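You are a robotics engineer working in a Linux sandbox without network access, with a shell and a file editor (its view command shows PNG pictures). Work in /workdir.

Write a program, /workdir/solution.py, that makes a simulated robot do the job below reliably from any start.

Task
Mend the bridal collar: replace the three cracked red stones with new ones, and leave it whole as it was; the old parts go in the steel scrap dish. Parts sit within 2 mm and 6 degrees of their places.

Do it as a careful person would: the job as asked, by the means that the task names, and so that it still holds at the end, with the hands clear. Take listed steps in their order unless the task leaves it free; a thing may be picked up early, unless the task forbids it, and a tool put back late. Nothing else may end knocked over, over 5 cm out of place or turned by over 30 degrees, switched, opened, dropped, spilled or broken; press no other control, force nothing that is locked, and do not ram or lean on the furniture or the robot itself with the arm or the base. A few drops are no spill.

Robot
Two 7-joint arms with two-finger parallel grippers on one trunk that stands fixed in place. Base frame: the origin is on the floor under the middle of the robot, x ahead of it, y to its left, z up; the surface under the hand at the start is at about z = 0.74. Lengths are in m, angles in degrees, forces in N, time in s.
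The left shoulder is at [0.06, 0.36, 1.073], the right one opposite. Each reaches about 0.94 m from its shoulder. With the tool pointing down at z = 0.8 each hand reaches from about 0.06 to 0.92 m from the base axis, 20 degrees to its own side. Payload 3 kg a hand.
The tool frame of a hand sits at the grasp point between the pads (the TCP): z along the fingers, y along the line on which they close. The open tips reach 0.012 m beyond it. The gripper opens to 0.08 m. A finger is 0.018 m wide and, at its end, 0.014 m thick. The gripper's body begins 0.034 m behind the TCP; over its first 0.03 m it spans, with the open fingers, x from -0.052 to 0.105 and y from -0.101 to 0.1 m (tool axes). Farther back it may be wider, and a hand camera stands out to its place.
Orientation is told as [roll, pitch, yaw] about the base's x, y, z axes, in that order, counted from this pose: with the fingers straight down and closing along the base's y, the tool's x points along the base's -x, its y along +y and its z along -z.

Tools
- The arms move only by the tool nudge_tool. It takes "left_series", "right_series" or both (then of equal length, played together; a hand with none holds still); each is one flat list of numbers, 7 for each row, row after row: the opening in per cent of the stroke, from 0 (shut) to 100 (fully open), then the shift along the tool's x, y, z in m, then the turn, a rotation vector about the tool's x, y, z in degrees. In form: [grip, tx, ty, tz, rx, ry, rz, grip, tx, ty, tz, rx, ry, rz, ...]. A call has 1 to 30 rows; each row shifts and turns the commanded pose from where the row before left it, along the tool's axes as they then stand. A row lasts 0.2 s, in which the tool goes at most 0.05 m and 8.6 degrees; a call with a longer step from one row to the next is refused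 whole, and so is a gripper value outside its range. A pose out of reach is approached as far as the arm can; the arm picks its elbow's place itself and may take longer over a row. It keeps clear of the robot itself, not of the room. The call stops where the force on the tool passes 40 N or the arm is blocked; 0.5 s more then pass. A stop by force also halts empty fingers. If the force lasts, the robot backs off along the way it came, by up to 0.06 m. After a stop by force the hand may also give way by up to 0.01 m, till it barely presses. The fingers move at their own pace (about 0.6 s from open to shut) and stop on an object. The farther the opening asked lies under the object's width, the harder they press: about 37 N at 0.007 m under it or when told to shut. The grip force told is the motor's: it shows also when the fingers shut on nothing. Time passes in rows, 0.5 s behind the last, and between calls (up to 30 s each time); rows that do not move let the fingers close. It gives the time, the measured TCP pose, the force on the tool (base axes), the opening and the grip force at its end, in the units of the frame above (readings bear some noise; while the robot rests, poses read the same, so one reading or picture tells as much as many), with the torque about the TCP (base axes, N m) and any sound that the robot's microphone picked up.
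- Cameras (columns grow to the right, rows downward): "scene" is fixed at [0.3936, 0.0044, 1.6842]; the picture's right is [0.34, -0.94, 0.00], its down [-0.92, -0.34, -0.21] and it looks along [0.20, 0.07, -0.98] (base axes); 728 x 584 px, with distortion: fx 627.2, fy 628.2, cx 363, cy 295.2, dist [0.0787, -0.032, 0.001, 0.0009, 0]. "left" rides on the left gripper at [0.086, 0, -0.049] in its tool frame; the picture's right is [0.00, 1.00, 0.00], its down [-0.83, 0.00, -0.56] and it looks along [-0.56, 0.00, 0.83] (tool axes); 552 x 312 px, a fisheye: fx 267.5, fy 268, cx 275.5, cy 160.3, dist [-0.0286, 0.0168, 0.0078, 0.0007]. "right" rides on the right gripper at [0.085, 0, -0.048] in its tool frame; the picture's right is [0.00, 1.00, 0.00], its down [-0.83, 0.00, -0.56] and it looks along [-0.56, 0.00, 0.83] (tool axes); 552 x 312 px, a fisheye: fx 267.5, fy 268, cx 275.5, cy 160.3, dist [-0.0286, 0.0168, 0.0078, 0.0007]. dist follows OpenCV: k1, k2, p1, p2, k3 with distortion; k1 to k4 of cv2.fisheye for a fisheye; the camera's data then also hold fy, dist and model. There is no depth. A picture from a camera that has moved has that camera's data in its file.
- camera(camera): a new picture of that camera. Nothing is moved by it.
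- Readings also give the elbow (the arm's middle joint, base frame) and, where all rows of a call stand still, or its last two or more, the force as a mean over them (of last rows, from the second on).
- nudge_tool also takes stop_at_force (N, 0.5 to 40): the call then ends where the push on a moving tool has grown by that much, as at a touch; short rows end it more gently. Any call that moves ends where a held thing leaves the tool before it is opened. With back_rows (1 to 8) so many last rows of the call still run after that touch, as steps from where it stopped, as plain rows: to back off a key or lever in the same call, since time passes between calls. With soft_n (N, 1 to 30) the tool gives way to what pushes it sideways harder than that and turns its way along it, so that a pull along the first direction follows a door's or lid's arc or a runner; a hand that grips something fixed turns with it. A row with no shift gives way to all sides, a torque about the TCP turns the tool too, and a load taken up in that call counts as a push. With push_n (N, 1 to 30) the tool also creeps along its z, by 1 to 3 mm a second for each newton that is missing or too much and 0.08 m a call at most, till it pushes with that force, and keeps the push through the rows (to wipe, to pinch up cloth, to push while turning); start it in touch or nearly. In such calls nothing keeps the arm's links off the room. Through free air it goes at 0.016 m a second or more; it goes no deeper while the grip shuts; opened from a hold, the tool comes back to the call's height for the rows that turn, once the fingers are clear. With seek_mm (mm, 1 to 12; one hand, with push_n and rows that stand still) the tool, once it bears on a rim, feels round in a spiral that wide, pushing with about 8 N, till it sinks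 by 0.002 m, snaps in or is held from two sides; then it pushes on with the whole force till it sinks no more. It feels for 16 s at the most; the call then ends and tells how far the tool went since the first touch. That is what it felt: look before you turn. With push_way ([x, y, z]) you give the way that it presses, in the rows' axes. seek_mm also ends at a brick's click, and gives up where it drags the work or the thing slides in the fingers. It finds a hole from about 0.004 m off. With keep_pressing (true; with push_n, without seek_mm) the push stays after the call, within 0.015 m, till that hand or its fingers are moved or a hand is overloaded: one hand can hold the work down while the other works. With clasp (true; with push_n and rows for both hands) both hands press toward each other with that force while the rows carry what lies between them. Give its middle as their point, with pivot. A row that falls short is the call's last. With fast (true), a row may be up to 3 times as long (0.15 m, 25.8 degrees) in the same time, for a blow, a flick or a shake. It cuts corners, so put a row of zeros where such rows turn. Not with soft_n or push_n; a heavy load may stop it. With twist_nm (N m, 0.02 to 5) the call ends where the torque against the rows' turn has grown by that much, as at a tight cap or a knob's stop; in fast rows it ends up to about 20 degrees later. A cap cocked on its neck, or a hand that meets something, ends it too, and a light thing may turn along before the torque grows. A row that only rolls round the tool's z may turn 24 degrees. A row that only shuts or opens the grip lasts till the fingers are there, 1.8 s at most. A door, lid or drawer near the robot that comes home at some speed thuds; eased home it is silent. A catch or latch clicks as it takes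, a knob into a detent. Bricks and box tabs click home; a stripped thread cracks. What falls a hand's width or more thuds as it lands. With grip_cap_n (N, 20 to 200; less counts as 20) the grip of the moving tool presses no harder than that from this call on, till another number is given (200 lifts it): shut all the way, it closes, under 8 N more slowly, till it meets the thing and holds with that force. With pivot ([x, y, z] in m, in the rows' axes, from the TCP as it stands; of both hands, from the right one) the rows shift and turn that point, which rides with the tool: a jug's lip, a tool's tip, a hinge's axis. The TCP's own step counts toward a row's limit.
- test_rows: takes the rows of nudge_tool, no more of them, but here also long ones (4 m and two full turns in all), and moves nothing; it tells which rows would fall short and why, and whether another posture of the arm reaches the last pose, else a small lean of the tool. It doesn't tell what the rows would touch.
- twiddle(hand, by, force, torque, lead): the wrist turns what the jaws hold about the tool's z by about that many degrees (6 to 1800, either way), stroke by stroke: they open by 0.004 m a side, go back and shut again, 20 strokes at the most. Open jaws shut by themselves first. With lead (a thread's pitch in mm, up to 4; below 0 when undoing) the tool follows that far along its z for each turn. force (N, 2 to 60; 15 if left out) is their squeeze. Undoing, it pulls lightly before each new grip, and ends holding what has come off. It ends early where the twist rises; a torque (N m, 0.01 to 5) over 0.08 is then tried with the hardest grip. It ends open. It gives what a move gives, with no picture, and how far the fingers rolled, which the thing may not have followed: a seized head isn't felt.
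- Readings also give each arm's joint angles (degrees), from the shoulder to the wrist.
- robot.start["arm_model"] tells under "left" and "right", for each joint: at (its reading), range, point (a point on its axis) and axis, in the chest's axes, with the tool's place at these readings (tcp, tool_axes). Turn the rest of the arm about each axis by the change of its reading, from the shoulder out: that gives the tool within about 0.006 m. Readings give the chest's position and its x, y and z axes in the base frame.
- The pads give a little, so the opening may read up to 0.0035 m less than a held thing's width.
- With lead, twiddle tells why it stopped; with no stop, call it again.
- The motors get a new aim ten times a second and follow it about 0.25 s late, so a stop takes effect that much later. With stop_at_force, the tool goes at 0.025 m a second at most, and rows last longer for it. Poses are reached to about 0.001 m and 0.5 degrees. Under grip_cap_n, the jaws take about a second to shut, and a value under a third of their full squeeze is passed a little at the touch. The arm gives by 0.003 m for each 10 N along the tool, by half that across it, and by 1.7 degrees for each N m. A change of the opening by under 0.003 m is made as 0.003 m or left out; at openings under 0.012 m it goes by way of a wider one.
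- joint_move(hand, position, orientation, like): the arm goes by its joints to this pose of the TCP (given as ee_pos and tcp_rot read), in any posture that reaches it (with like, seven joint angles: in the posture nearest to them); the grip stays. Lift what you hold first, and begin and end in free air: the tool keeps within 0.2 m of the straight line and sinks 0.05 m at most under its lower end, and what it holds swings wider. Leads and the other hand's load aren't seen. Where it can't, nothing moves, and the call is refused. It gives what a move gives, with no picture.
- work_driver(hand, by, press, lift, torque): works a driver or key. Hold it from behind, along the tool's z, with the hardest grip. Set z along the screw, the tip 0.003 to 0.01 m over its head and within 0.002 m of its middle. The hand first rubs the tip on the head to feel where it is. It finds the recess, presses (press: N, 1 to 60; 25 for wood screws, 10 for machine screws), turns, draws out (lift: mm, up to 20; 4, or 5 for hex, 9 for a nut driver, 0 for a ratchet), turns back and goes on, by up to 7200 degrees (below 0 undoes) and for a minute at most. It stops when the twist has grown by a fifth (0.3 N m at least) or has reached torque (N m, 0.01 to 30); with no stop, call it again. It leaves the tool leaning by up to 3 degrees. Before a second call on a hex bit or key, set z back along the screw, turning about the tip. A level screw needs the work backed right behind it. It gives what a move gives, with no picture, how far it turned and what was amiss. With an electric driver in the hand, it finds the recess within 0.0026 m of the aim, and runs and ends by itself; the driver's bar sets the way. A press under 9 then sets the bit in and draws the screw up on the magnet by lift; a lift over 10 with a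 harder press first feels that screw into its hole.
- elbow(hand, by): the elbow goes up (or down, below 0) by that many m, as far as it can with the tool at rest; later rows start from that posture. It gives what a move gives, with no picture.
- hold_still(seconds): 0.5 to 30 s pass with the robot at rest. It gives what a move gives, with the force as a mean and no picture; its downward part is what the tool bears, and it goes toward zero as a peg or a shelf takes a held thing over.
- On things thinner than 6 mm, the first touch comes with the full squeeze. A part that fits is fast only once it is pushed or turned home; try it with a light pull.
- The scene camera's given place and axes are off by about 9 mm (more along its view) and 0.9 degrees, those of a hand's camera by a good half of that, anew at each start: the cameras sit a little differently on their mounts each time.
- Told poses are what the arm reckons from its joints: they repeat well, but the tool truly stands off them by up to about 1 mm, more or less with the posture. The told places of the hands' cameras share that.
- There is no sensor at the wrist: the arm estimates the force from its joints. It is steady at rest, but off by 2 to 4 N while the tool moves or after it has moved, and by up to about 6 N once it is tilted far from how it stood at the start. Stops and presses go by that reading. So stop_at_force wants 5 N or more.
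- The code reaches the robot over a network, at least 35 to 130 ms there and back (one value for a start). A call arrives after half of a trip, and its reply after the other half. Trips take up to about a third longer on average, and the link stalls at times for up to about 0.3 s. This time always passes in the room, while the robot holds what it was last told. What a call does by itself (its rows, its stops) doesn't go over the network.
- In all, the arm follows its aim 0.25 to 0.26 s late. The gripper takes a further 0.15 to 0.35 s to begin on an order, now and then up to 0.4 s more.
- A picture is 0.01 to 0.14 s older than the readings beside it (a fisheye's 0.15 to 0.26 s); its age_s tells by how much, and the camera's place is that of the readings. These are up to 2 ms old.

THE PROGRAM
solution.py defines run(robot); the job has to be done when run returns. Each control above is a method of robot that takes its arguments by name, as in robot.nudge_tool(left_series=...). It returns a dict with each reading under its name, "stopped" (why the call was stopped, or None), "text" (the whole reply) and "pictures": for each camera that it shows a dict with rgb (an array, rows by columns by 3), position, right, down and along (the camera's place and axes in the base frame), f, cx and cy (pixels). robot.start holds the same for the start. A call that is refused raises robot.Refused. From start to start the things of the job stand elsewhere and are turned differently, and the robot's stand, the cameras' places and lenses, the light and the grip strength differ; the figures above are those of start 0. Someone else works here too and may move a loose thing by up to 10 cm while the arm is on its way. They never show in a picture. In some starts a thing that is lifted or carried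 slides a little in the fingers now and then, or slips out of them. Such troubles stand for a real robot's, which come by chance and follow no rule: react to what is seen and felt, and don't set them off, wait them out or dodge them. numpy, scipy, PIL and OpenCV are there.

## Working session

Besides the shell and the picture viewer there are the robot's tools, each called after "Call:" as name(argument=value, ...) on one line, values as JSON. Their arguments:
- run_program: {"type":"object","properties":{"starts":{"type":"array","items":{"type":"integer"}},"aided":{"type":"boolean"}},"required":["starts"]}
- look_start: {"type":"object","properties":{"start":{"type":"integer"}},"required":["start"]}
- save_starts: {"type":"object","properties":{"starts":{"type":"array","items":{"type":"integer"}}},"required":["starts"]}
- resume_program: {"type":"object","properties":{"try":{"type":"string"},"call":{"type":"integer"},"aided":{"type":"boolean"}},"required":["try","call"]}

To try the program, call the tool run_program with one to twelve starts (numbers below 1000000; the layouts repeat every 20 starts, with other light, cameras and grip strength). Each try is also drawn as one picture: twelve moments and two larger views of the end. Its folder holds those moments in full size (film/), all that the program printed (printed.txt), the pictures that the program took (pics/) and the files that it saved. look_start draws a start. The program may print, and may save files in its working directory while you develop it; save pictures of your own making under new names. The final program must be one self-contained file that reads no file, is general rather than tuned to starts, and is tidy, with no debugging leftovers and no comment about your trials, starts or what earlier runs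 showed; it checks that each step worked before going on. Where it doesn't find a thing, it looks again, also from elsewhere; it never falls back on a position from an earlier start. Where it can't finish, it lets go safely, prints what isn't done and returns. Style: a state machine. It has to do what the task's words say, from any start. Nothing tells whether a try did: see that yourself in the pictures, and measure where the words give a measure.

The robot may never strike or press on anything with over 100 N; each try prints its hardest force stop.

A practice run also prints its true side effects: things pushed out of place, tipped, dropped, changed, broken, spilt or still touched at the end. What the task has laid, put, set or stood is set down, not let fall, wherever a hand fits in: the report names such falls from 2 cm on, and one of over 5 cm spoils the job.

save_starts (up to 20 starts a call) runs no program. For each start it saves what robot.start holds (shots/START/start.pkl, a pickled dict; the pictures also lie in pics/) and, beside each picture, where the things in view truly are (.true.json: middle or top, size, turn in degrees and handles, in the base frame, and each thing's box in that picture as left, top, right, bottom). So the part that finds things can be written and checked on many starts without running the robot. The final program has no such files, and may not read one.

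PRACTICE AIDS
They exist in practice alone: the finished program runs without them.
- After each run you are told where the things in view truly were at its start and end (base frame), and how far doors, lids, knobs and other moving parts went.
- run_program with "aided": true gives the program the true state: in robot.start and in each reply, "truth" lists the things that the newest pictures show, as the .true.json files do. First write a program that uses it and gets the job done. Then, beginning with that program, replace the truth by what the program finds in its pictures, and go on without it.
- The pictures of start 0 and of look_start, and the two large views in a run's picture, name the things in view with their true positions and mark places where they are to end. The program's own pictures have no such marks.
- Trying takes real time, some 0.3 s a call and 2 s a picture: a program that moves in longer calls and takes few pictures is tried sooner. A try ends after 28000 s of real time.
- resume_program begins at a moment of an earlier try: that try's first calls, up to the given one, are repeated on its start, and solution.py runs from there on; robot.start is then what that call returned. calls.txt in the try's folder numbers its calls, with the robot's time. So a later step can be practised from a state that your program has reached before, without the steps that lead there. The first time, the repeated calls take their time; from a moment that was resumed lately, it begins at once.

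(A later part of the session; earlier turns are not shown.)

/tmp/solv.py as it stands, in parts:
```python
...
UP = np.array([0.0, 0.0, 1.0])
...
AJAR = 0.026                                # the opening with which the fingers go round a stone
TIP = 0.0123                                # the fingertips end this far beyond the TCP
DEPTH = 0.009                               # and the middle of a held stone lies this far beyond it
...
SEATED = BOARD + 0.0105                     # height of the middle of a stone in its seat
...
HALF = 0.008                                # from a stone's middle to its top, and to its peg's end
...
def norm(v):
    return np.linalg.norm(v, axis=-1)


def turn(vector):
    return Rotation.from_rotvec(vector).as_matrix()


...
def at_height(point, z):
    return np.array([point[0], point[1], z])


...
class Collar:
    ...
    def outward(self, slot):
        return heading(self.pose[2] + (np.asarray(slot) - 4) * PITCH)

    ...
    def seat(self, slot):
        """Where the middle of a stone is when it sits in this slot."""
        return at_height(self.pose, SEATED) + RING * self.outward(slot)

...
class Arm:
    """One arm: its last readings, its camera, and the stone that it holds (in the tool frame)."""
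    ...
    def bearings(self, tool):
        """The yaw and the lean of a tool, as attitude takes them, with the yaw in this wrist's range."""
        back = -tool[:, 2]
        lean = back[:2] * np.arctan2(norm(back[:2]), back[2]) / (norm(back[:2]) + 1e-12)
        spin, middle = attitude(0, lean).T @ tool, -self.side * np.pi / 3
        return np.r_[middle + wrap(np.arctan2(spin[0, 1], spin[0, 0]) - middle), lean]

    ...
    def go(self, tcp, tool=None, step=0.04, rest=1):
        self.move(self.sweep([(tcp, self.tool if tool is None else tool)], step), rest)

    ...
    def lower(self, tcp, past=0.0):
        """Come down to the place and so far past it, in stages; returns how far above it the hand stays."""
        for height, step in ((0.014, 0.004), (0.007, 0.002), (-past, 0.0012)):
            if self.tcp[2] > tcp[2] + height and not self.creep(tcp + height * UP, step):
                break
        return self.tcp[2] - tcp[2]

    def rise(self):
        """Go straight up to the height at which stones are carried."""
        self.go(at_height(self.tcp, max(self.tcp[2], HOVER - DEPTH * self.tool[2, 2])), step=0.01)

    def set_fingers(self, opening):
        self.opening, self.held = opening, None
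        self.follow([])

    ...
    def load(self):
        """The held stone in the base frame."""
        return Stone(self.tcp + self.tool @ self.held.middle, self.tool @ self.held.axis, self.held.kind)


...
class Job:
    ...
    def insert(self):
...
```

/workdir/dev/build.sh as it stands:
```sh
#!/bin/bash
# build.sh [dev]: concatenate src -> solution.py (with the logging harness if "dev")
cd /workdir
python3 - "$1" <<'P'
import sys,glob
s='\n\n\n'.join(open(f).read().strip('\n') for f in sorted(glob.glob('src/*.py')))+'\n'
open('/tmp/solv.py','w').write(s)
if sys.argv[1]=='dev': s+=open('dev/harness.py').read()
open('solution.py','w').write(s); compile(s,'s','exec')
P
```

```bash
cd /workdir; cat > dev/o.sh <<'E'
#!/bin/bash
# o.sh RUN : compact view of the harness log
for d in /workdir/runs/$1*; do echo "== $d"; grep -E "^[A-Z]|fit|SETBACK|Error|File" $d/out.txt | sed -E 's/ t=([0-9]+)\.[0-9]/ \1/; s/ left$/L/; s/ right$/R/; s/^ +fit #[0-9]+ \(\[[^]]*\], ([0-9]+), (.[a-z]+.), ([0-9.]+)\) true.*, ([0-9]+)\)$/(\1 \2 \3|\4)/; s/^ +fit #[0-9]+ \(\[[^]]*\], ([0-9]+), (.[a-z]+.), ([0-9.]+)\) true None/(\1 \2 \3)/; s/^(SURV|CALI|INSP|EXAM|PICK|STAG|INSE|PRES|PULL|SCRA|RECO)[A-Z]* ([0-9]+) #([0-9]+)/\1\2#\3/' | tr '\n' ' '; echo; done
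E
chmod +x dev/o.sh; dev/o.sh 018
```

```text
== /workdir/runs/018_start16
SURV0#0L CALI13#4R CALI31#11R SURV56#18L INSP70#22R PULL108#32R   !! SETBACK PULL the stone doesn't come out #32 RECO127#33R SURV129#33R PULL143#37L   !! SETBACK PULL the stone doesn't come out #37 RECO171#38R SURV173#38R PULL185#42L   !! SETBACK PULL the stone doesn't come out #42 RECO210#43R SURV212#43R PULL226#47L   !! SETBACK PULL the stone doesn't come out #47 RECO251#48R SURV254#48R PULL266#52L   !! SETBACK PULL the stone doesn't come out #52 RECO291#53R SURV294#53R PULL305#57L   !! SETBACK PULL the stone doesn't come out #57 RECO332#58R SURV334#58R PULL347#62L   !! SETBACK PULL the stone doesn't come out #62 END 377 elbows 0.3811 0.3699 
== /workdir/runs/018_start8
SURV0#0L CALI13#4R CALI31#11R SURV57#18L INSP70#22R PULL94#32L   !! SETBACK PULL the stone doesn't come out #32 RECO111#33L SURV114#33L PULL126#37R   !! SETBACK PULL the stone doesn't come out #37 RECO151#38L SURV154#38L PULL165#42R   !! SETBACK PULL the stone doesn't come out #42 RECO190#43L SURV193#43L PULL204#47R   !! SETBACK PULL the stone doesn't come out #47 RECO227#48L SURV230#48L PULL240#52R   !! SETBACK PULL the stone doesn't come out #52 RECO264#53L SURV267#53L PULL278#57R   !! SETBACK PULL the stone doesn't come out #57 RECO302#58L SURV305#58L PULL316#62R   !! SETBACK PULL the stone doesn't come out #62 END 346 elbows 0.3701 0.3821 
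```

```bash
cd /workdir; for s in 8 16; do grep -A400 "^PULL" runs/018_start$s/out.txt | grep -vE "^SURVEY|board|RECOVER" | cut -c1-200 | head -32; echo; done; grep -A6 "^PULL t=101" runs/016_start8/out.txt | cut -c1-200
```

```text
PULL t=94.5 #32 left
    track #32 2 [2, 3, 4, 5, 6, 7, 8] moved 0.2 err [[0.9, -0.6], [0.7, -0.3]]
    lower left [620.8, 125.6, 768.5] off [0.2, -0.4, 1.1] yaw/lean [44.0, -0.0, -0.0] held None F [0.3, -1.7, 0.8] q [20.9, 38.2, 1.8, 112.4, -2.9, 29.6, 68.3]
    110.3 ['heard: pop']  [621.2, 124.5, 772.4] [1.8, 0.3, 6.1] gap 0.0168
  !! SETBACK PULL the stone doesn't come out #32
PULL t=126.0 #37 right
    track #37 2 [2, 3, 4, 5, 6, 7] moved 0.3 err [[0.4, -0.1], [0.1, -0.6]]
    lower left [621.3, 125.0, 768.5] off [0.3, -0.5, 0.3] yaw/lean [44.0, -0.0, -0.0] held None F [1.0, -0.3, 0.2] q [17.7, 38.4, 4.8, 112.3, -6.2, 29.5, 70.5]
  !! SETBACK PULL the stone doesn't come out #37
PULL t=165.1 #42 right
    track #42 2 [1, 2, 3, 4, 5, 6, 7, 8] moved 0.6 err [[0.0, -1.1], [-0.2, -0.6]]
    lower left [621.7, 125.0, 768.5] off [0.2, 0.3, -0.3] yaw/lean [44.0, -0.0, -0.0] held None F [0.1, 0.3, 0.3] q [10.7, 39.2, 11.5, 111.9, -14.9, 30.4, 76.5]
  !! SETBACK PULL the stone doesn't come out #42
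PULL t=204.0 #47 right
    track #47 2 [2, 3, 4, 5, 6, 7] moved 0.7 err [[0.5, -1.1], [0.2, -0.7]]
    lower left [621.2, 125.0, 768.5] off [-0.3, -0.4, -0.6] yaw/lean [44.0, 0.0, -0.0] held None F [0.4, 0.8, 0.8] q [7.8, 39.7, 14.5, 111.8, -18.2, 30.9, 78.4]
  !! SETBACK PULL the stone doesn't come out #47
PULL t=240.6 #52 right
    track #52 2 [2, 3, 4, 5, 6, 7] moved 0.5 err [[0.6, -0.8], [0.2, -0.2]]
    lower left [621.2, 124.6, 768.5] off [-0.5, -0.4, -0.4] yaw/lean [44.0, 0.0, -0.0] held None F [0.4, 0.6, -1.0] q [0.7, 41.4, 21.7, 111.0, -27.3, 33.1, 84.9]
  !! SETBACK PULL the stone doesn't come out #52
PULL t=278.4 #57 right
    track #57 2 [2, 3, 4, 5, 6, 7, 8] moved 0.9 err [[-0.5, -0.2], [0.0, -0.5]]
    lower left [621.3, 124.9, 768.5] off [0.0, -0.3, -0.6] yaw/lean [44.0, 0.0, 0.0] held None F [0.3, 0.5, -0.3] q [0.5, 41.4, 21.7, 111.1, -26.6, 32.5, 84.4]
  !! SETBACK PULL the stone doesn't come out #57
PULL t=316.3 #62 right
    track #62 2 [2, 3, 4, 5, 6, 7] moved 0.3 err [[-0.2, -0.7], [0.7, -0.5]]
    lower left [621.9, 124.8, 768.5] off [-0.1, -0.6, -0.4] yaw/lean [43.0, 0.0, 0.0] held None F [0.2, -0.1, 0.7] q [4.1, 40.5, 18.1, 111.4, -22.5, 31.6, 80.7]
  !! SETBACK PULL the stone doesn't come out #62
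END t=346.5 elbows 0.3701 0.3821

PULL t=108.6 #32 right
    track #32 2 [2, 3, 4, 5, 6, 7] moved 0.6 err [[0.3, 0.3], [-0.2, -0.5]]
    lower right [721.9, -30.9, 768.5] off [-0.7, -0.2, 0.2] yaw/lean [39.0, 0.0, 0.0] held None F [-0.1, -0.9, 0.6] q [8.8, 61.3, 24.9, 73.4, -28.3, 51.6, 1.4]
    125.5 ['heard: pop']  [722.5, -31.7, 771.0] [-0.4, -3.6, 6.0] gap 0.017
  !! SETBACK PULL the stone doesn't come out #32
PULL t=143.6 #37 left
    track #37 2 [2, 3, 4, 5, 6, 7] moved 2.6 err [[0.2, -0.1], [0.6, -0.7]]
    lower right [721.1, -31.6, 768.5] off [0.1, -0.1, -0.5] yaw/lean [39.0, -0.0, -0.0] held None F [-0.8, -1.5, -0.2] q [11.8, 59.8, 20.1, 74.3, -22.8, 49.6, -2.0]
  !! SETBACK PULL the stone doesn't come out #37
PULL t=185.8 #42 left
    track #42 2 [2, 3, 4, 5, 6, 7] moved 1.7 err [[-1.4, 0.5], [-1.4, 0.3]]
    lower right [721.9, -31.4, 768.5] off [-0.1, -0.2, -0.4] yaw/lean [39.0, 0.0, -0.0] held None F [0.4, -0.8, 0.4] q [13.5, 59.5, 17.7, 73.9, -19.8, 49.6, -3.3]
  !! SETBACK PULL the stone doesn't come out #42
PULL t=226.2 #47 left
    track #47 2 [2, 3, 4, 5, 6, 7] moved 2.5 err [[0.1, 0.0], [0.2, -0.2]]
    lower right [720.3, -32.0, 768.5] off [-0.6, -0.4, -0.3] yaw/lean [40.0, 0.0, 0.0] held None F [-0.2, -1.3, 0.6] q [11.6, 59.6, 20.3, 74.7, -23.2, 49.8, -2.4]
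  !! SETBACK PULL the stone doesn't come out #47
PULL t=266.6 #52 left
    track #52 2 [1, 2, 3, 4, 5, 6, 7] moved 1.7 err [[0.8, -0.2], [0.6, -0.3]]
    lower right [719.7, -31.8, 768.5] off [-0.2, -0.4, 0.4] yaw/lean [39.0, -0.0, 0.0] held None F [0.8, -0.7, -0.2] q [11.7, 59.4, 20.2, 75.1, -23.3, 49.3, -1.6]
  !! SETBACK PULL the stone doesn't come out #52
PULL t=305.4 #57 left
    track #57 2 [2, 3, 4, 5, 6, 7] moved 1.5 err [[-0.5, 0.5], [0.1, -0.4]]
    lower right [720.1, -31.6, 768.5] off [0.5, -0.8, -0.5] yaw/lean [40.0, -0.0, 0.0] held None F [0.0, -0.3, -0.1] q [12.4, 59.5, 19.3, 74.6, -22.5, 49.4, -3.0]
  !! SETBACK PULL the stone doesn't come out #57
PULL t=347.5 #62 left
    track #62 2 [2, 3, 4, 5, 6, 7] moved 3.7 err [[-0.5, 1.0], [0.1, 0.2]]
    lower right [720.1, -33.2, 768.5] off [0.0, 0.2, 0.2] yaw/lean [41.0, -0.0, -0.0] held None F [-0.1, -1.0, -0.1] q [9.7, 60.3, 23.0, 74.5, -26.2, 50.4, -1.8]
  !! SETBACK PULL the stone doesn't come out #62
END t=377.7 elbows 0.3811 0.3699

PULL t=101.5 #32 left
    track #32 2 [2, 3, 4, 5, 6, 7, 8] moved 1.1 err [[0.4, -0.1], [0.2, 0.3]]
    lower left [621.3, 125.1, 768.5] off [0.0, -0.1, -0.3] yaw/lean [44.0, 0.0, -0.0] held None F [0.4, 0.5, -0.1] q [22.1, 38.4, 0.6, 112.2, -0.9, 29.5, 67.0]
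    114.4 ['heard: pop']  [623.0, 122.5, 772.5] [1.1, -0.1, -0.8] gap 0.0173
    track #33 2 [3, 4, 5, 6, 7] moved 1.0 err [[-0.0, -0.3], [-0.3, -0.7]]
SCRAP t=117.3 #34 left
    lower left [589.0, -177.9, 769.7] off [0.4, -0.8, 1.2] yaw/lean [-92.0, -0.0, 0.0] held [-0.1, 0.0, 8.7] F [1.1, 0.0, 3.1] q [30.3, 63.8, 23.1, 67.3, -26.2, 53.6, -34.4]
```

```bash
cd /workdir
awk '$2>=108 && $2<=128' runs/018_start16/calls.txt; echo; awk '$2>=94 && $2<=112' runs/018_start8/calls.txt; python3 - <<'E'
import pickle
L=pickle.load(open('/workdir/runs/018_start16/log.pkl','rb'))
print([t for t in L[32]['truth'] if t['name'] in('bridal collar','cracked red stone')][:2]); print(L[32]['collar'])
L=pickle.load(open('/workdir/runs/018_start8/log.pkl','rb')); print(L[32]['collar'])
E
```

```text
86 108.6 s nudge_tool
87 108.7 s camera
88 110.3 s nudge_tool
89 110.4 s camera
90 112.2 s nudge_tool
91 113.8 s nudge_tool
92 115.8 s nudge_tool
93 116.8 s nudge_tool
94 118.3 s nudge_tool
95 119.8 s nudge_tool
96 120.7 s nudge_tool
97 121.5 s nudge_tool
98 122.3 s nudge_tool
99 123.1 s nudge_tool
100 123.8 s nudge_tool
101 125.5 s nudge_tool
102 127.4 s nudge_tool

82 94.5 s nudge_tool
83 94.6 s camera
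84 96.4 s nudge_tool
85 96.5 s camera
86 98.3 s nudge_tool
87 99.9 s nudge_tool
88 101.9 s nudge_tool
89 103.1 s nudge_tool
90 103.9 s nudge_tool
91 104.8 s nudge_tool
92 105.6 s nudge_tool
93 106.3 s nudge_tool
94 107.1 s nudge_tool
95 107.9 s nudge_tool
96 108.7 s nudge_tool
97 110.3 s nudge_tool
98 111.9 s nudge_tool
[{'name': 'bridal collar', 'centre': [0.758, -0.098, 0.752], 'size': [0.207, 0.169, 0.007], 'yaw': -97.0, 'tilt': 0, 'foot_top_z': [0.748, 0.755]}, {'name': 'cracked red stone', 'centre': [0.722, -0.031, 0.76], 'size': [0.018, 0.018, 0.016], 'yaw': -97.0, 'tilt': 0, 'foot_top_z': [0.751, 0.768]}]
[ 0.77747381 -0.10017358  3.01395514]
[0.68135212 0.06161892 3.09844635]
```

```bash
cd /workdir; cat > dev/e10.py <<'E'

def run(robot):
    arm=Arm(robot,HAND); arm.opening=AJAR
    _r=arm.read; last={}
    def read(rep): _r(rep); last.update(rep)
    arm.read=read
    col=Collar(np.array(POSE)); seat=col.seat(SLOT); inward=-col.outward(SLOT)
    def show(tag,pic=True):
        T=robot.camera(camera=HAND)['truth'] if pic else []
        st=[(np.round((np.array(t['centre'])-seat)*1000).tolist(),t['tilt']) for t in T if 'cracked' in t['name'] and norm(np.array(t['centre'])-seat)<0.02]
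        c=[(t['centre'][2],t['tilt']) for t in T if t['name']=='bridal collar']
        print(tag,np.round((arm.tcp-seat)*1000,1).tolist(),round(np.degrees(norm(arm.bearings(arm.tool)[1:])),1),'F',last[HAND+'_wrist_force'],'T',last[HAND+'_wrist_torque'],arm.gap,last[HAND+'_grip_force'],arm.sounds,st,c)
    arm.set_fingers(0); show('shut')
    edge, tip = seat + 0.0085 * inward - 0.004 * UP, turn(np.cross(UP, inward) * np.radians(STEP))
    for i in range(N):
        arm.go(edge + tip @ (arm.tcp - edge) + LIFT * UP, tip @ arm.tool, rest=0); show(i)
        if arm.sounds: break
E
dev/build.sh; (cat /tmp/solv.py; echo "HAND='right';POSE=[0.77747381,-0.10017358,3.01395514];SLOT=2;STEP=2;N=13;LIFT=0.0006"; cat dev/e10.py) > solution.py
```

```text
(no output)
```

Call:
resume_program(try="runs/018_start16", call=92, aided=true)

```text
start 16: the program ran to its end; ended at 127 s after 25 calls; force stops 0; side effects: nc worn2 is still touched; picture: runs/019_start16/film.png
truly, at the start (base frame, m): bridal collar middle [0.758, -0.098, 0.752], turned -97.0 degrees; red stone middle [0.785, -0.012, 0.76], turned -97.0 degrees; white stone middle [0.752, -0.015, 0.76], turned -97.0 degrees; red stone middle [0.677, 0.195, 0.757], turned -44.0 degrees; green stone middle [0.7, -0.057, 0.76], turned -97.0 degrees; red stone middle [0.674, 0.238, 0.757], turned 36.0 degrees; green stone middle [0.692, -0.122, 0.76], turned -97.0 degrees; red stone middle [0.706, -0.152, 0.76], turned -97.0 degrees; white stone middle [0.731, -0.175, 0.76], turned -97.0 degrees; red stone middle [0.675, 0.04, 0.757], turned -121.0 degrees; cracked red stone middle [0.722, -0.031, 0.76], turned -97.0 degrees; cracked red stone middle [0.69, -0.089, 0.76], turned -97.0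 degrees; cracked red stone middle [0.763, -0.187, 0.76], turned -97.0 degrees; dish top [0.696, -0.283, 0.753], turned -89.0 degrees; steel scrap dish middle [0.696, -0.283, 0.758], turned -89.0 degrees; pink stone middle [0.669, 0.127, 0.765], turned 91.0 degrees
truly, at the end (base frame, m): bridal collar middle [0.759, -0.098, 0.752], turned -97.0 degrees; red stone middle [0.786, -0.013, 0.76], turned -97.0 degrees; white stone middle [0.753, -0.016, 0.76], turned -97.0 degrees; red stone middle [0.677, 0.195, 0.757], turned -44.0 degrees; green stone middle [0.701, -0.057, 0.76], turned -97.0 degrees; red stone middle [0.674, 0.238, 0.757], turned 36.0 degrees; green stone middle [0.693, -0.123, 0.76], turned -97.0 degrees; red stone middle [0.707, -0.153, 0.76], turned -97.0 degrees; white stone middle [0.732, -0.176, 0.76], turned -97.0 degrees; red stone middle [0.675, 0.04, 0.757], turned -121.0 degrees; cracked red stone middle [0.722, -0.032, 0.767], turned -98.0 degrees; cracked red stone middle [0.691, -0.089, 0.76], turned -97.0 degrees; cracked red stone middle [0.764, -0.187, 0.76], turned -97.0 degrees; dish top [0.696, -0.283, 0.753], turned -89.0 degrees; grey work board middle [0.733, -0.077, 0.744], turned -89.0 degrees; purple stone middle [0.709, 0.11, 0.765], turned 91.0 degrees
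shut [-0.5, 0.9, 9.4] 0.2 F [-0.4, -0.4, 0.1] T [0.35, -0.12, -0.03] 0.0166 37.8 [] [([-1.0, 1.0, 1.0], 0)] [(0.752, 0)]
0 [0.0, 0.1, 10.6] 1.2 F [-0.1, -0.1, 0.3] T [-0.15, -0.31, -0.12] 0.0166 38.2 [] [([-0.0, 0.0, 2.0], 1)] [(0.752, 0)]
1 [-0.6, -0.0, 11.8] 3.3 F [-0.1, 0.7, -0.5] T [0.01, -0.03, -0.01] 0.0166 38.0 [] [([-1.0, 0.0, 3.0], 2)] [(0.753, 1)]
2 [0.0, -0.5, 12.6] 5.4 F [0.6, 0.1, -0.2] T [-0.18, -0.07, 0.03] 0.017 38.1 [] [([-1.0, 0.0, 4.0], 2)] [(0.754, 1)]
3 [0.7, -0.9, 13.4] 7.3 F [-0.9, 1.2, 1.7] T [-0.31, -0.12, -0.18] 0.017 38.0 [] [([-0.0, 0.0, 5.0], 2)] [(0.754, 2)]
4 [1.2, -1.2, 14.1] 9.3 F [-0.2, 0.3, 0.6] T [-0.26, -0.01, -0.08] 0.017 38.0 [] [([-0.0, 0.0, 6.0], 3)] [(0.755, 2)]
5 [1.5, -1.5, 14.7] 11.1 F [0.3, 1.1, 0.5] T [-0.24, 0.0, -0.35] 0.017 38.7 [] [([-0.0, -1.0, 6.0], 3)] [(0.755, 2)]
6 [1.8, -2.3, 15.8] 13.3 F [-0.3, 1.5, 1.0] T [-0.34, -0.27, -0.3] 0.017 38.2 [] [([-0.0, -1.0, 7.0], 3)] [(0.755, 2)]
7 [2.2, -2.9, 16.4] 15.2 F [0.0, 1.4, 0.9] T [-0.27, -0.3, -0.21] 0.017 37.4 [] [([-0.0, -1.0, 7.0], 3)] [(0.756, 2)]
8 [3.0, -3.2, 17.0] 17.2 F [-0.7, 0.7, 1.2] T [-0.36, -0.21, -0.17] 0.017 37.9 [] [([1.0, -1.0, 8.0], 3)] [(0.756, 3)]
9 [3.2, -3.7, 18.3] 19.2 F [0.1, 1.2, 2.0] T [-0.41, 0.0, -0.14] 0.0173 38.1 [] [([1.0, -1.0, 9.0], 4)] [(0.756, 3)]
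10 [3.0, -3.8, 18.1] 21.8 F [0.8, 0.6, 0.0] T [0.05, 0.04, -0.1] 0.017 38.2 ['pop'] [([-0.0, -1.0, 8.0], 8)] [(0.752, 0)]
```

```bash
cd /workdir; python3 - <<'E'
import sys; sys.path.insert(0,'dev')
import pickle,cv2,numpy as np
L=pickle.load(open('runs/016_start0/log.pkl','rb'))
ims=[cv2.imdecode(L[i]['jpg'],1)[...,::-1] for i in (32,33)]
cv2.imwrite('v/m.png',np.vstack([cv2.resize(i[20:260,100:452],None,fx=3,fy=3,interpolation=cv2.INTER_CUBIC) for i in ims]))
E
```

```text
(no output)
```

View /workdir/v/m.png

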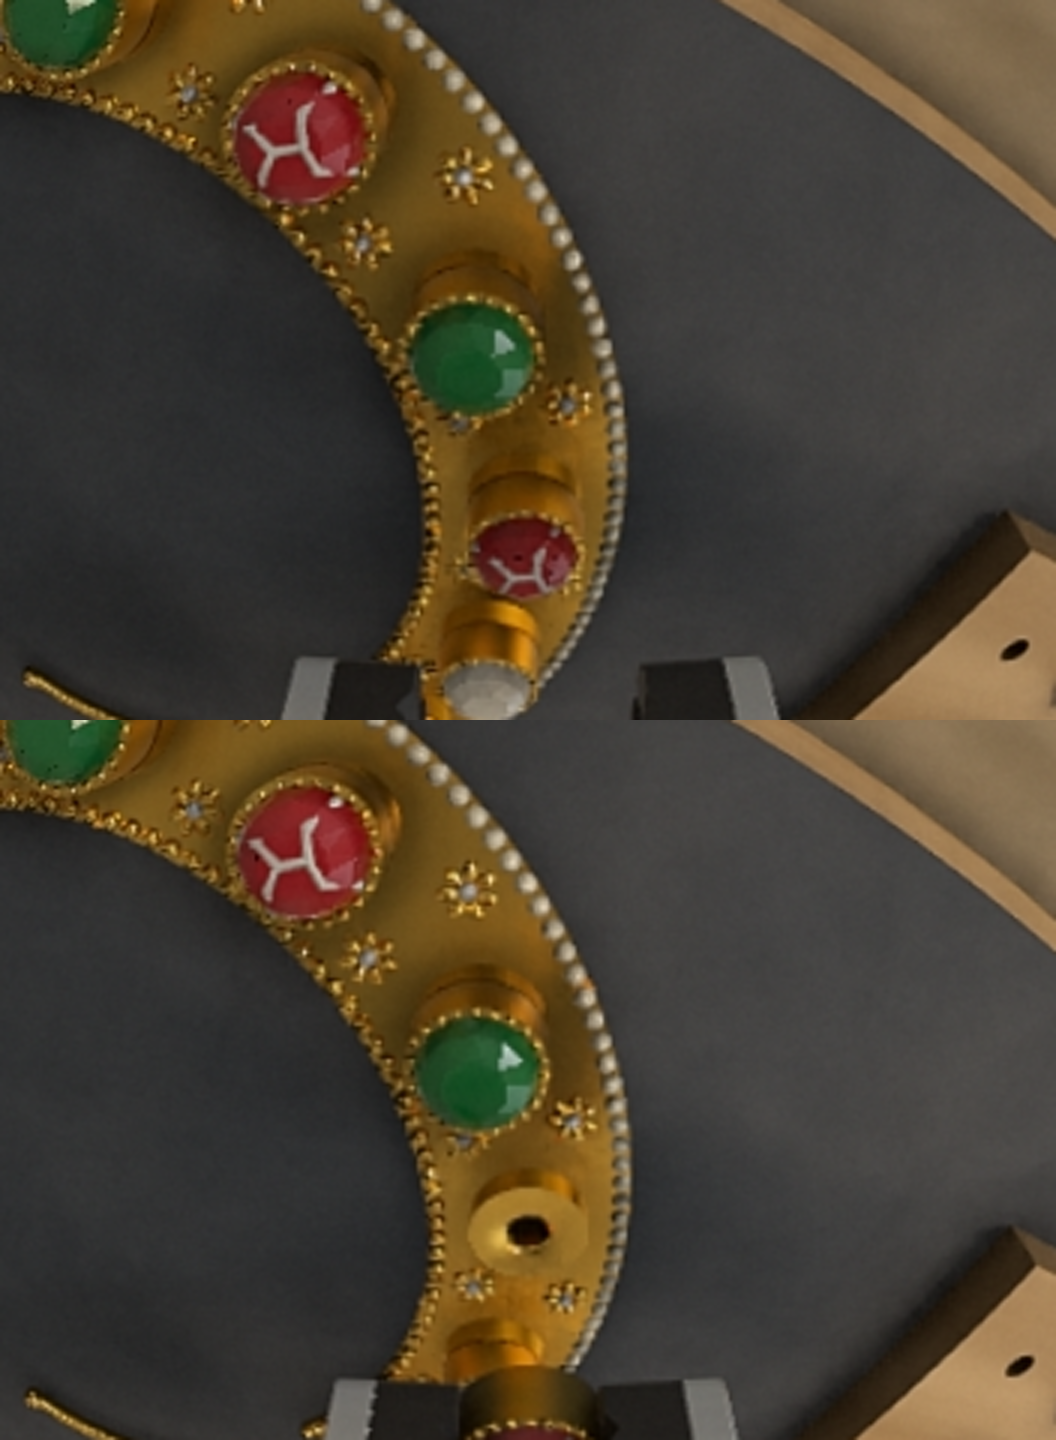

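```bash
cd /workdir; cat > dev/e10.py <<'E'

def run(robot):
    arm=Arm(robot,HAND); arm.opening=AJAR
    _r=arm.read; last={}
    def read(rep): _r(rep); last.update(rep)
    arm.read=read
    col=Collar(np.array(POSE)); seat=col.seat(SLOT); inward=-col.outward(SLOT); tool0=arm.tool; tang=np.cross(UP,inward)
    def true():
        T=robot.camera(camera=HAND)['truth']
        return min((t for t in T if 'cracked' in t['name']),key=lambda t:norm(np.array(t['centre'])-seat))
    def show(tag):
        T=np.array(last[HAND+'_wrist_torque'])
        return '%s:%.0f/%.1f/F%.0f/T%.2f/g%.1f%s'%(tag,np.degrees(norm(arm.bearings(arm.tool)[1:])),(arm.tcp[2]-seat[2])*1000,arm.force[2],T@tang,arm.gap*1000,''.join(arm.sounds))
    for name,deep,step,n,lift,pivot in VARIANTS:
        seat=at_height(true()['centre'],SEATED)
        arm.go(seat+0.03*UP,tool0); arm.lower(seat+(DEPTH-deep/1000)*UP); arm.sounds.clear()
        arm.set_fingers(0); out=[show('shut')]; t0=arm.tcp
        edge, tip = seat + pivot/1000 * inward - 0.004 * UP, turn(tang * np.radians(step))
        for i in range(n):
            if arm.sounds: break
            arm.go(edge + tip @ (arm.tcp - edge) + lift/1000 * UP, tip @ arm.tool, rest=0); out.append(show(i))
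        arm.go(t0,tool0,step=0.002); out.append(show('back'))
        arm.set_fingers(AJAR); arm.rise()
        if arm.sounds and arm.sounds[-1]!='snap':
            seat=at_height(true()['centre'],SEATED); arm.sounds.clear(); arm.set_fingers(0)
            arm.go(seat + (HALF + TIP + 0.0035) * UP,tool0, step=0.005, rest=3); free=arm.force
            for _ in range(16):
                push = arm.force - free
                if arm.sounds or push[2] > 30: break
                arm.go(arm.tcp + at_height(0.00025 * push, -0.0015), rest=2)
            out.append('press %.0f %s'%(push[2],arm.sounds)); arm.rise(); arm.set_fingers(AJAR)
        print(name,' '.join(out))
E
(cat /tmp/solv.py; echo "HAND='right';POSE=[0.77747381,-0.10017358,3.01395514];SLOT=2
VARIANTS=[('nolift',0,2,10,0,8.5),('nolift,pivot0',0,2,10,0,0),('deep1',1,2,10,0.3,8.5),('deep2',2,2,10,0.3,8.5),('big',0,7,3,0,8.5),('high',-1.5,2,10,0,0)]"; cat dev/e10.py) > solution.py
```

```text
(no output)
```

Call:
resume_program(try="runs/018_start16", call=92, aided=true)

```text
start 16: the program ran to its end; ended at 261 s after 131 calls; force stops 0; side effects: none; picture: runs/020_start16/film.png
truly, at the start (base frame, m): bridal collar middle [0.758, -0.098, 0.752], turned -97.0 degrees; red stone middle [0.785, -0.012, 0.76], turned -97.0 degrees; white stone middle [0.752, -0.015, 0.76], turned -97.0 degrees; red stone middle [0.677, 0.195, 0.757], turned -44.0 degrees; green stone middle [0.7, -0.057, 0.76], turned -97.0 degrees; red stone middle [0.674, 0.238, 0.757], turned 36.0 degrees; green stone middle [0.692, -0.122, 0.76], turned -97.0 degrees; red stone middle [0.706, -0.152, 0.76], turned -97.0 degrees; white stone middle [0.731, -0.175, 0.76], turned -97.0 degrees;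 red stone middle [0.675, 0.04, 0.757], turned -121.0 degrees; cracked red stone middle [0.722, -0.031, 0.76], turned -97.0 degrees; cracked red stone middle [0.69, -0.089, 0.76], turned -97.0 degrees; cracked red stone middle [0.763, -0.187, 0.76], turned -97.0 degrees; dish top [0.696, -0.283, 0.753], turned -89.0 degrees; steel scrap dish middle [0.696, -0.283, 0.758], turned -89.0 degrees; pink stone middle [0.669, 0.127, 0.765], turned 91.0 degrees
truly, at the end (base frame, m): bridal collar middle [0.762, -0.094, 0.752], turned -89.0 degrees; red stone middle [0.777, -0.006, 0.76], turned -89.0 degrees; white stone middle [0.744, -0.014, 0.76], turned -89.0 degrees; red stone middle [0.677, 0.195, 0.757], turned -44.0 degrees; green stone middle [0.699, -0.063, 0.76], turned -89.0 degrees; red stone middle [0.674, 0.238, 0.757], turned 36.0 degrees; green stone middle [0.701, -0.129, 0.76], turned -89.0 degrees; red stone middle [0.72, -0.156, 0.76], turned -89.0 degrees; white stone middle [0.748, -0.175, 0.76], turned -89.0 degrees; red stone middle [0.675, 0.04, 0.757], turned -121.0 degrees; cracked red stone middle [0.717, -0.034, 0.76], turned -83.0 degrees; cracked red stone middle [0.694, -0.096, 0.76], turned -89.0 degrees; cracked red stone middle [0.78, -0.182, 0.76], turned -89.0 degrees; dish top [0.696, -0.283, 0.753], turned -89.0 degrees; grey work board middle [0.733, -0.077, 0.744], turned -89.0 degrees; purple stone middle [0.709, 0.11, 0.765], turned 91.0 degrees
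nolift shut:0/8.9/F0/T0.15/g16.6 0:1/9.2/F0/T-0.12/g16.6 1:3/10.0/F0/T-0.40/g16.6 2:5/9.9/F1/T-0.29/g17.0 3:7/11.1/F1/T-0.32/g17.0 4:10/10.2/F2/T0.08/g17.0pop back:0/10.3/F2/T0.04/g17.0pop press 13 ['snap']
nolift,pivot0 shut:0/9.6/F0/T0.30/g16.6 0:1/9.8/F1/T-0.02/g16.6 1:3/9.7/F0/T0.03/g16.6 2:5/9.5/F-0/T-0.05/g16.6 3:7/10.0/F2/T-0.22/g16.6 4:9/9.8/F2/T-0.30/g16.6 5:11/10.0/F2/T-0.43/g16.6 6:13/10.1/F3/T-0.60/g16.6 7:15/10.3/F3/T-0.52/g17.0 8:17/10.5/F4/T-0.47/g17.0 9:20/11.0/F4/T-0.32/g17.0 back:0/11.3/F7/T0.17/g16.0
deep1 shut:0/9.0/F0/T0.08/g16.6 0:1/9.7/F0/T-0.38/g16.6 1:3/10.5/F0/T-0.50/g16.6 2:5/10.9/F1/T-0.37/g16.6 3:7/11.3/F0/T-0.21/g16.6 4:9/11.5/F1/T-0.35/g16.6 5:11/12.1/F1/T-0.35/g16.6 6:13/12.2/F0/T-0.02/g17.0pop back:0/12.3/F6/T0.25/g17.0pop press 14 ['snap']
deep2 shut:0/6.9/F-0/T0.24/g17.6 0:1/7.5/F0/T-0.16/g17.6 1:4/8.8/F0/T0.19/g16.6pop back:0/8.4/F4/T0.09/g16.6pop press 15 ['snap']
big shut:0/9.4/F1/T0.32/g16.3 0:6/10.0/F-1/T-0.04/g16.6 1:13/11.1/F1/T-0.32/g17.3 2:20/11.8/F-0/T-0.24/g17.3 back:1/12.5/F4/T0.32/g16.3
high shut:0/10.4/F1/T0.13/g16.6 0:2/10.5/F1/T0.02/g16.6 1:3/11.0/F2/T-0.21/g16.6 2:5/10.8/F1/T-0.39/g16.6 3:7/10.9/F2/T-0.45/g16.6 4:9/11.2/F2/T-0.25/g16.6 5:11/11.4/F4/T-0.42/g17.0 6:13/11.6/F4/T-0.15/g17.0 7:16/11.8/F4/T-0.21/g17.0 8:17/11.9/F5/T-0.26/g17.0 9:20/12.1/F7/T-0.02/g17.0 back:1/12.2/F10/T0.36/g16.3
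```

```bash
cd /workdir; sed -i 's/out=\[show(.shut.)\]; t0=arm.tcp/out=[show("shut")]; t0=at_height(arm.tcp,max(arm.tcp[2],SEATED+0.009))/' dev/e10.py; (cat /tmp/solv.py; echo "HAND='right';POSE=[0.77747381,-0.10017358,3.01395514];SLOT=2
VARIANTS=[('d2',2,2,10,0,8.5),('d2.5',2.5,2,10,0,8.5),('d3',3,2,10,0,8.5),('d4',4,2,10,0,8.5),('d6',6,2,10,0,8.5),('d3 lift',3,2,10,0.3,8.5),('d3 straight',3,0,10,0.7,8.5),('d3 out',3,-2,10,0,-8.5),('d2 big',2,4,5,0,8.5)]"; cat dev/e10.py) > solution.py
```

```text
(no output)
```

Call:
resume_program(try="runs/018_start16", call=92, aided=true)

```text
start 16: the program ran to its end; ended at 303 s after 164 calls; force stops 0; side effects: none; picture: runs/021_start16/film.png
truly, at the start (base frame, m): bridal collar middle [0.758, -0.098, 0.752], turned -97.0 degrees; red stone middle [0.785, -0.012, 0.76], turned -97.0 degrees; white stone middle [0.752, -0.015, 0.76], turned -97.0 degrees; red stone middle [0.677, 0.195, 0.757], turned -44.0 degrees; green stone middle [0.7, -0.057, 0.76], turned -97.0 degrees; red stone middle [0.674, 0.238, 0.757], turned 36.0 degrees; green stone middle [0.692, -0.122, 0.76], turned -97.0 degrees; red stone middle [0.706, -0.152, 0.76], turned -97.0 degrees; white stone middle [0.731, -0.175, 0.76], turned -97.0 degrees; red stone middle [0.675, 0.04, 0.757], turned -121.0 degrees; cracked red stone middle [0.722, -0.031, 0.76], turned -97.0 degrees; cracked red stone middle [0.69, -0.089, 0.76], turned -97.0 degrees; cracked red stone middle [0.763, -0.187, 0.76], turned -97.0 degrees; dish top [0.696, -0.283, 0.753], turned -89.0 degrees; steel scrap dish middle [0.696, -0.283, 0.758], turned -89.0 degrees; pink stone middle [0.669, 0.127, 0.765], turned 91.0 degrees
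truly, at the end (base frame, m): bridal collar middle [0.766, -0.088, 0.752], turned -81.0 degrees; red stone middle [0.769, 0.001, 0.76], turned -81.0 degrees; white stone middle [0.738, -0.011, 0.76], turned -81.0 degrees; red stone middle [0.677, 0.195, 0.757], turned -44.0 degrees; green stone middle [0.7, -0.065, 0.76], turned -81.0 degrees; red stone middle [0.674, 0.238, 0.757], turned 36.0 degrees; green stone middle [0.71, -0.13, 0.76], turned -81.0 degrees; red stone middle [0.732, -0.155, 0.76], turned -81.0 degrees; white stone middle [0.762, -0.17, 0.76], turned -81.0 degrees; red stone middle [0.675, 0.04, 0.757], turned -121.0 degrees; cracked red stone middle [0.714, -0.034, 0.76], turned -86.0 degrees; cracked red stone middle [0.698, -0.098, 0.76], turned -81.0 degrees; cracked red stone middle [0.796, -0.173, 0.76], turned -81.0 degrees; dish top [0.696, -0.282, 0.753], turned -89.0 degrees; grey work board middle [0.733, -0.077, 0.744], turned -89.0 degrees; purple stone middle [0.709, 0.11, 0.765], turned 91.0 degrees
d2 shut:0/8.8/F3/T-0.09/g16.6pop back:0/8.8/F5/T-0.10/g16.6pop press 14 ['snap']
d2.5 shut:0/7.1/F-0/T0.06/g17.3 0:2/8.0/F5/T0.02/g16.6pop back:0/8.2/F0/T0.18/g16.6pop press 15 ['snap']
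d3 shut:0/6.4/F0/T-0.04/g17.3 0:2/6.4/F0/T-0.06/g17.0 1:4/6.6/F-0/T0.13/g17.0pop back:0/9.4/F-1/T0.22/g16.6pop press 15 ['snap']
d4 shut:0/4.8/F0/T0.20/g17.0 0:1/5.1/F0/T-0.23/g17.0 1:4/5.2/F0/T-0.05/g17.0pop back:1/8.6/F-2/T0.09/g17.0popsnap
d6 shut:0/2.9/F0/T0.10/g17.0 0:2/3.1/F-1/T0.04/g17.0pop back:1/8.0/F-3/T0.43/g17.0popsnap
d3 lift shut:0/6.3/F-0/T0.17/g17.0 0:1/7.3/F-2/T-0.16/g17.0 1:4/7.0/F-1/T-0.04/g17.0pop back:1/8.7/F-2/T0.29/g17.0popsnap
d3 straight shut:0/5.7/F-0/T0.17/g17.0 0:0/6.0/F-0/T0.25/g17.0 1:0/6.6/F-1/T0.27/g17.0 2:0/6.9/F-1/T0.34/g17.0 3:0/8.0/F-2/T0.21/g17.0 4:0/7.8/F-3/T0.23/g17.0 5:0/9.2/F-3/T0.32/g17.0 6:0/10.7/F-3/T0.29/g17.0 7:0/10.6/F-2/T0.30/g17.0 8:0/12.0/F-3/T0.23/g17.0 9:0/11.9/F-3/T0.24/g17.0 back:0/9.8/F-3/T0.17/g17.0
d3 out shut:0/6.6/F-0/T-0.01/g17.0 0:1/6.9/F1/T0.27/g17.0 1:4/7.5/F-0/T0.34/g17.0 2:6/8.0/F0/T0.26/g17.0 3:8/8.6/F2/T0.35/g17.0 4:10/9.1/F3/T0.26/g17.0 5:12/9.4/F2/T0.42/g17.0 6:13/9.7/F2/T0.55/g17.0 7:16/10.4/F3/T0.43/g17.0 8:18/10.8/F2/T0.26/g17.0 9:20/10.9/F4/T0.26/g17.0 back:1/6.4/F-0/T0.07/g17.0
d2 big shut:1/7.5/F1/T0.33/g17.0 0:4/8.7/F5/T0.09/g16.6pop back:0/8.7/F2/T0.08/g16.6pop press 16 ['snap']
```

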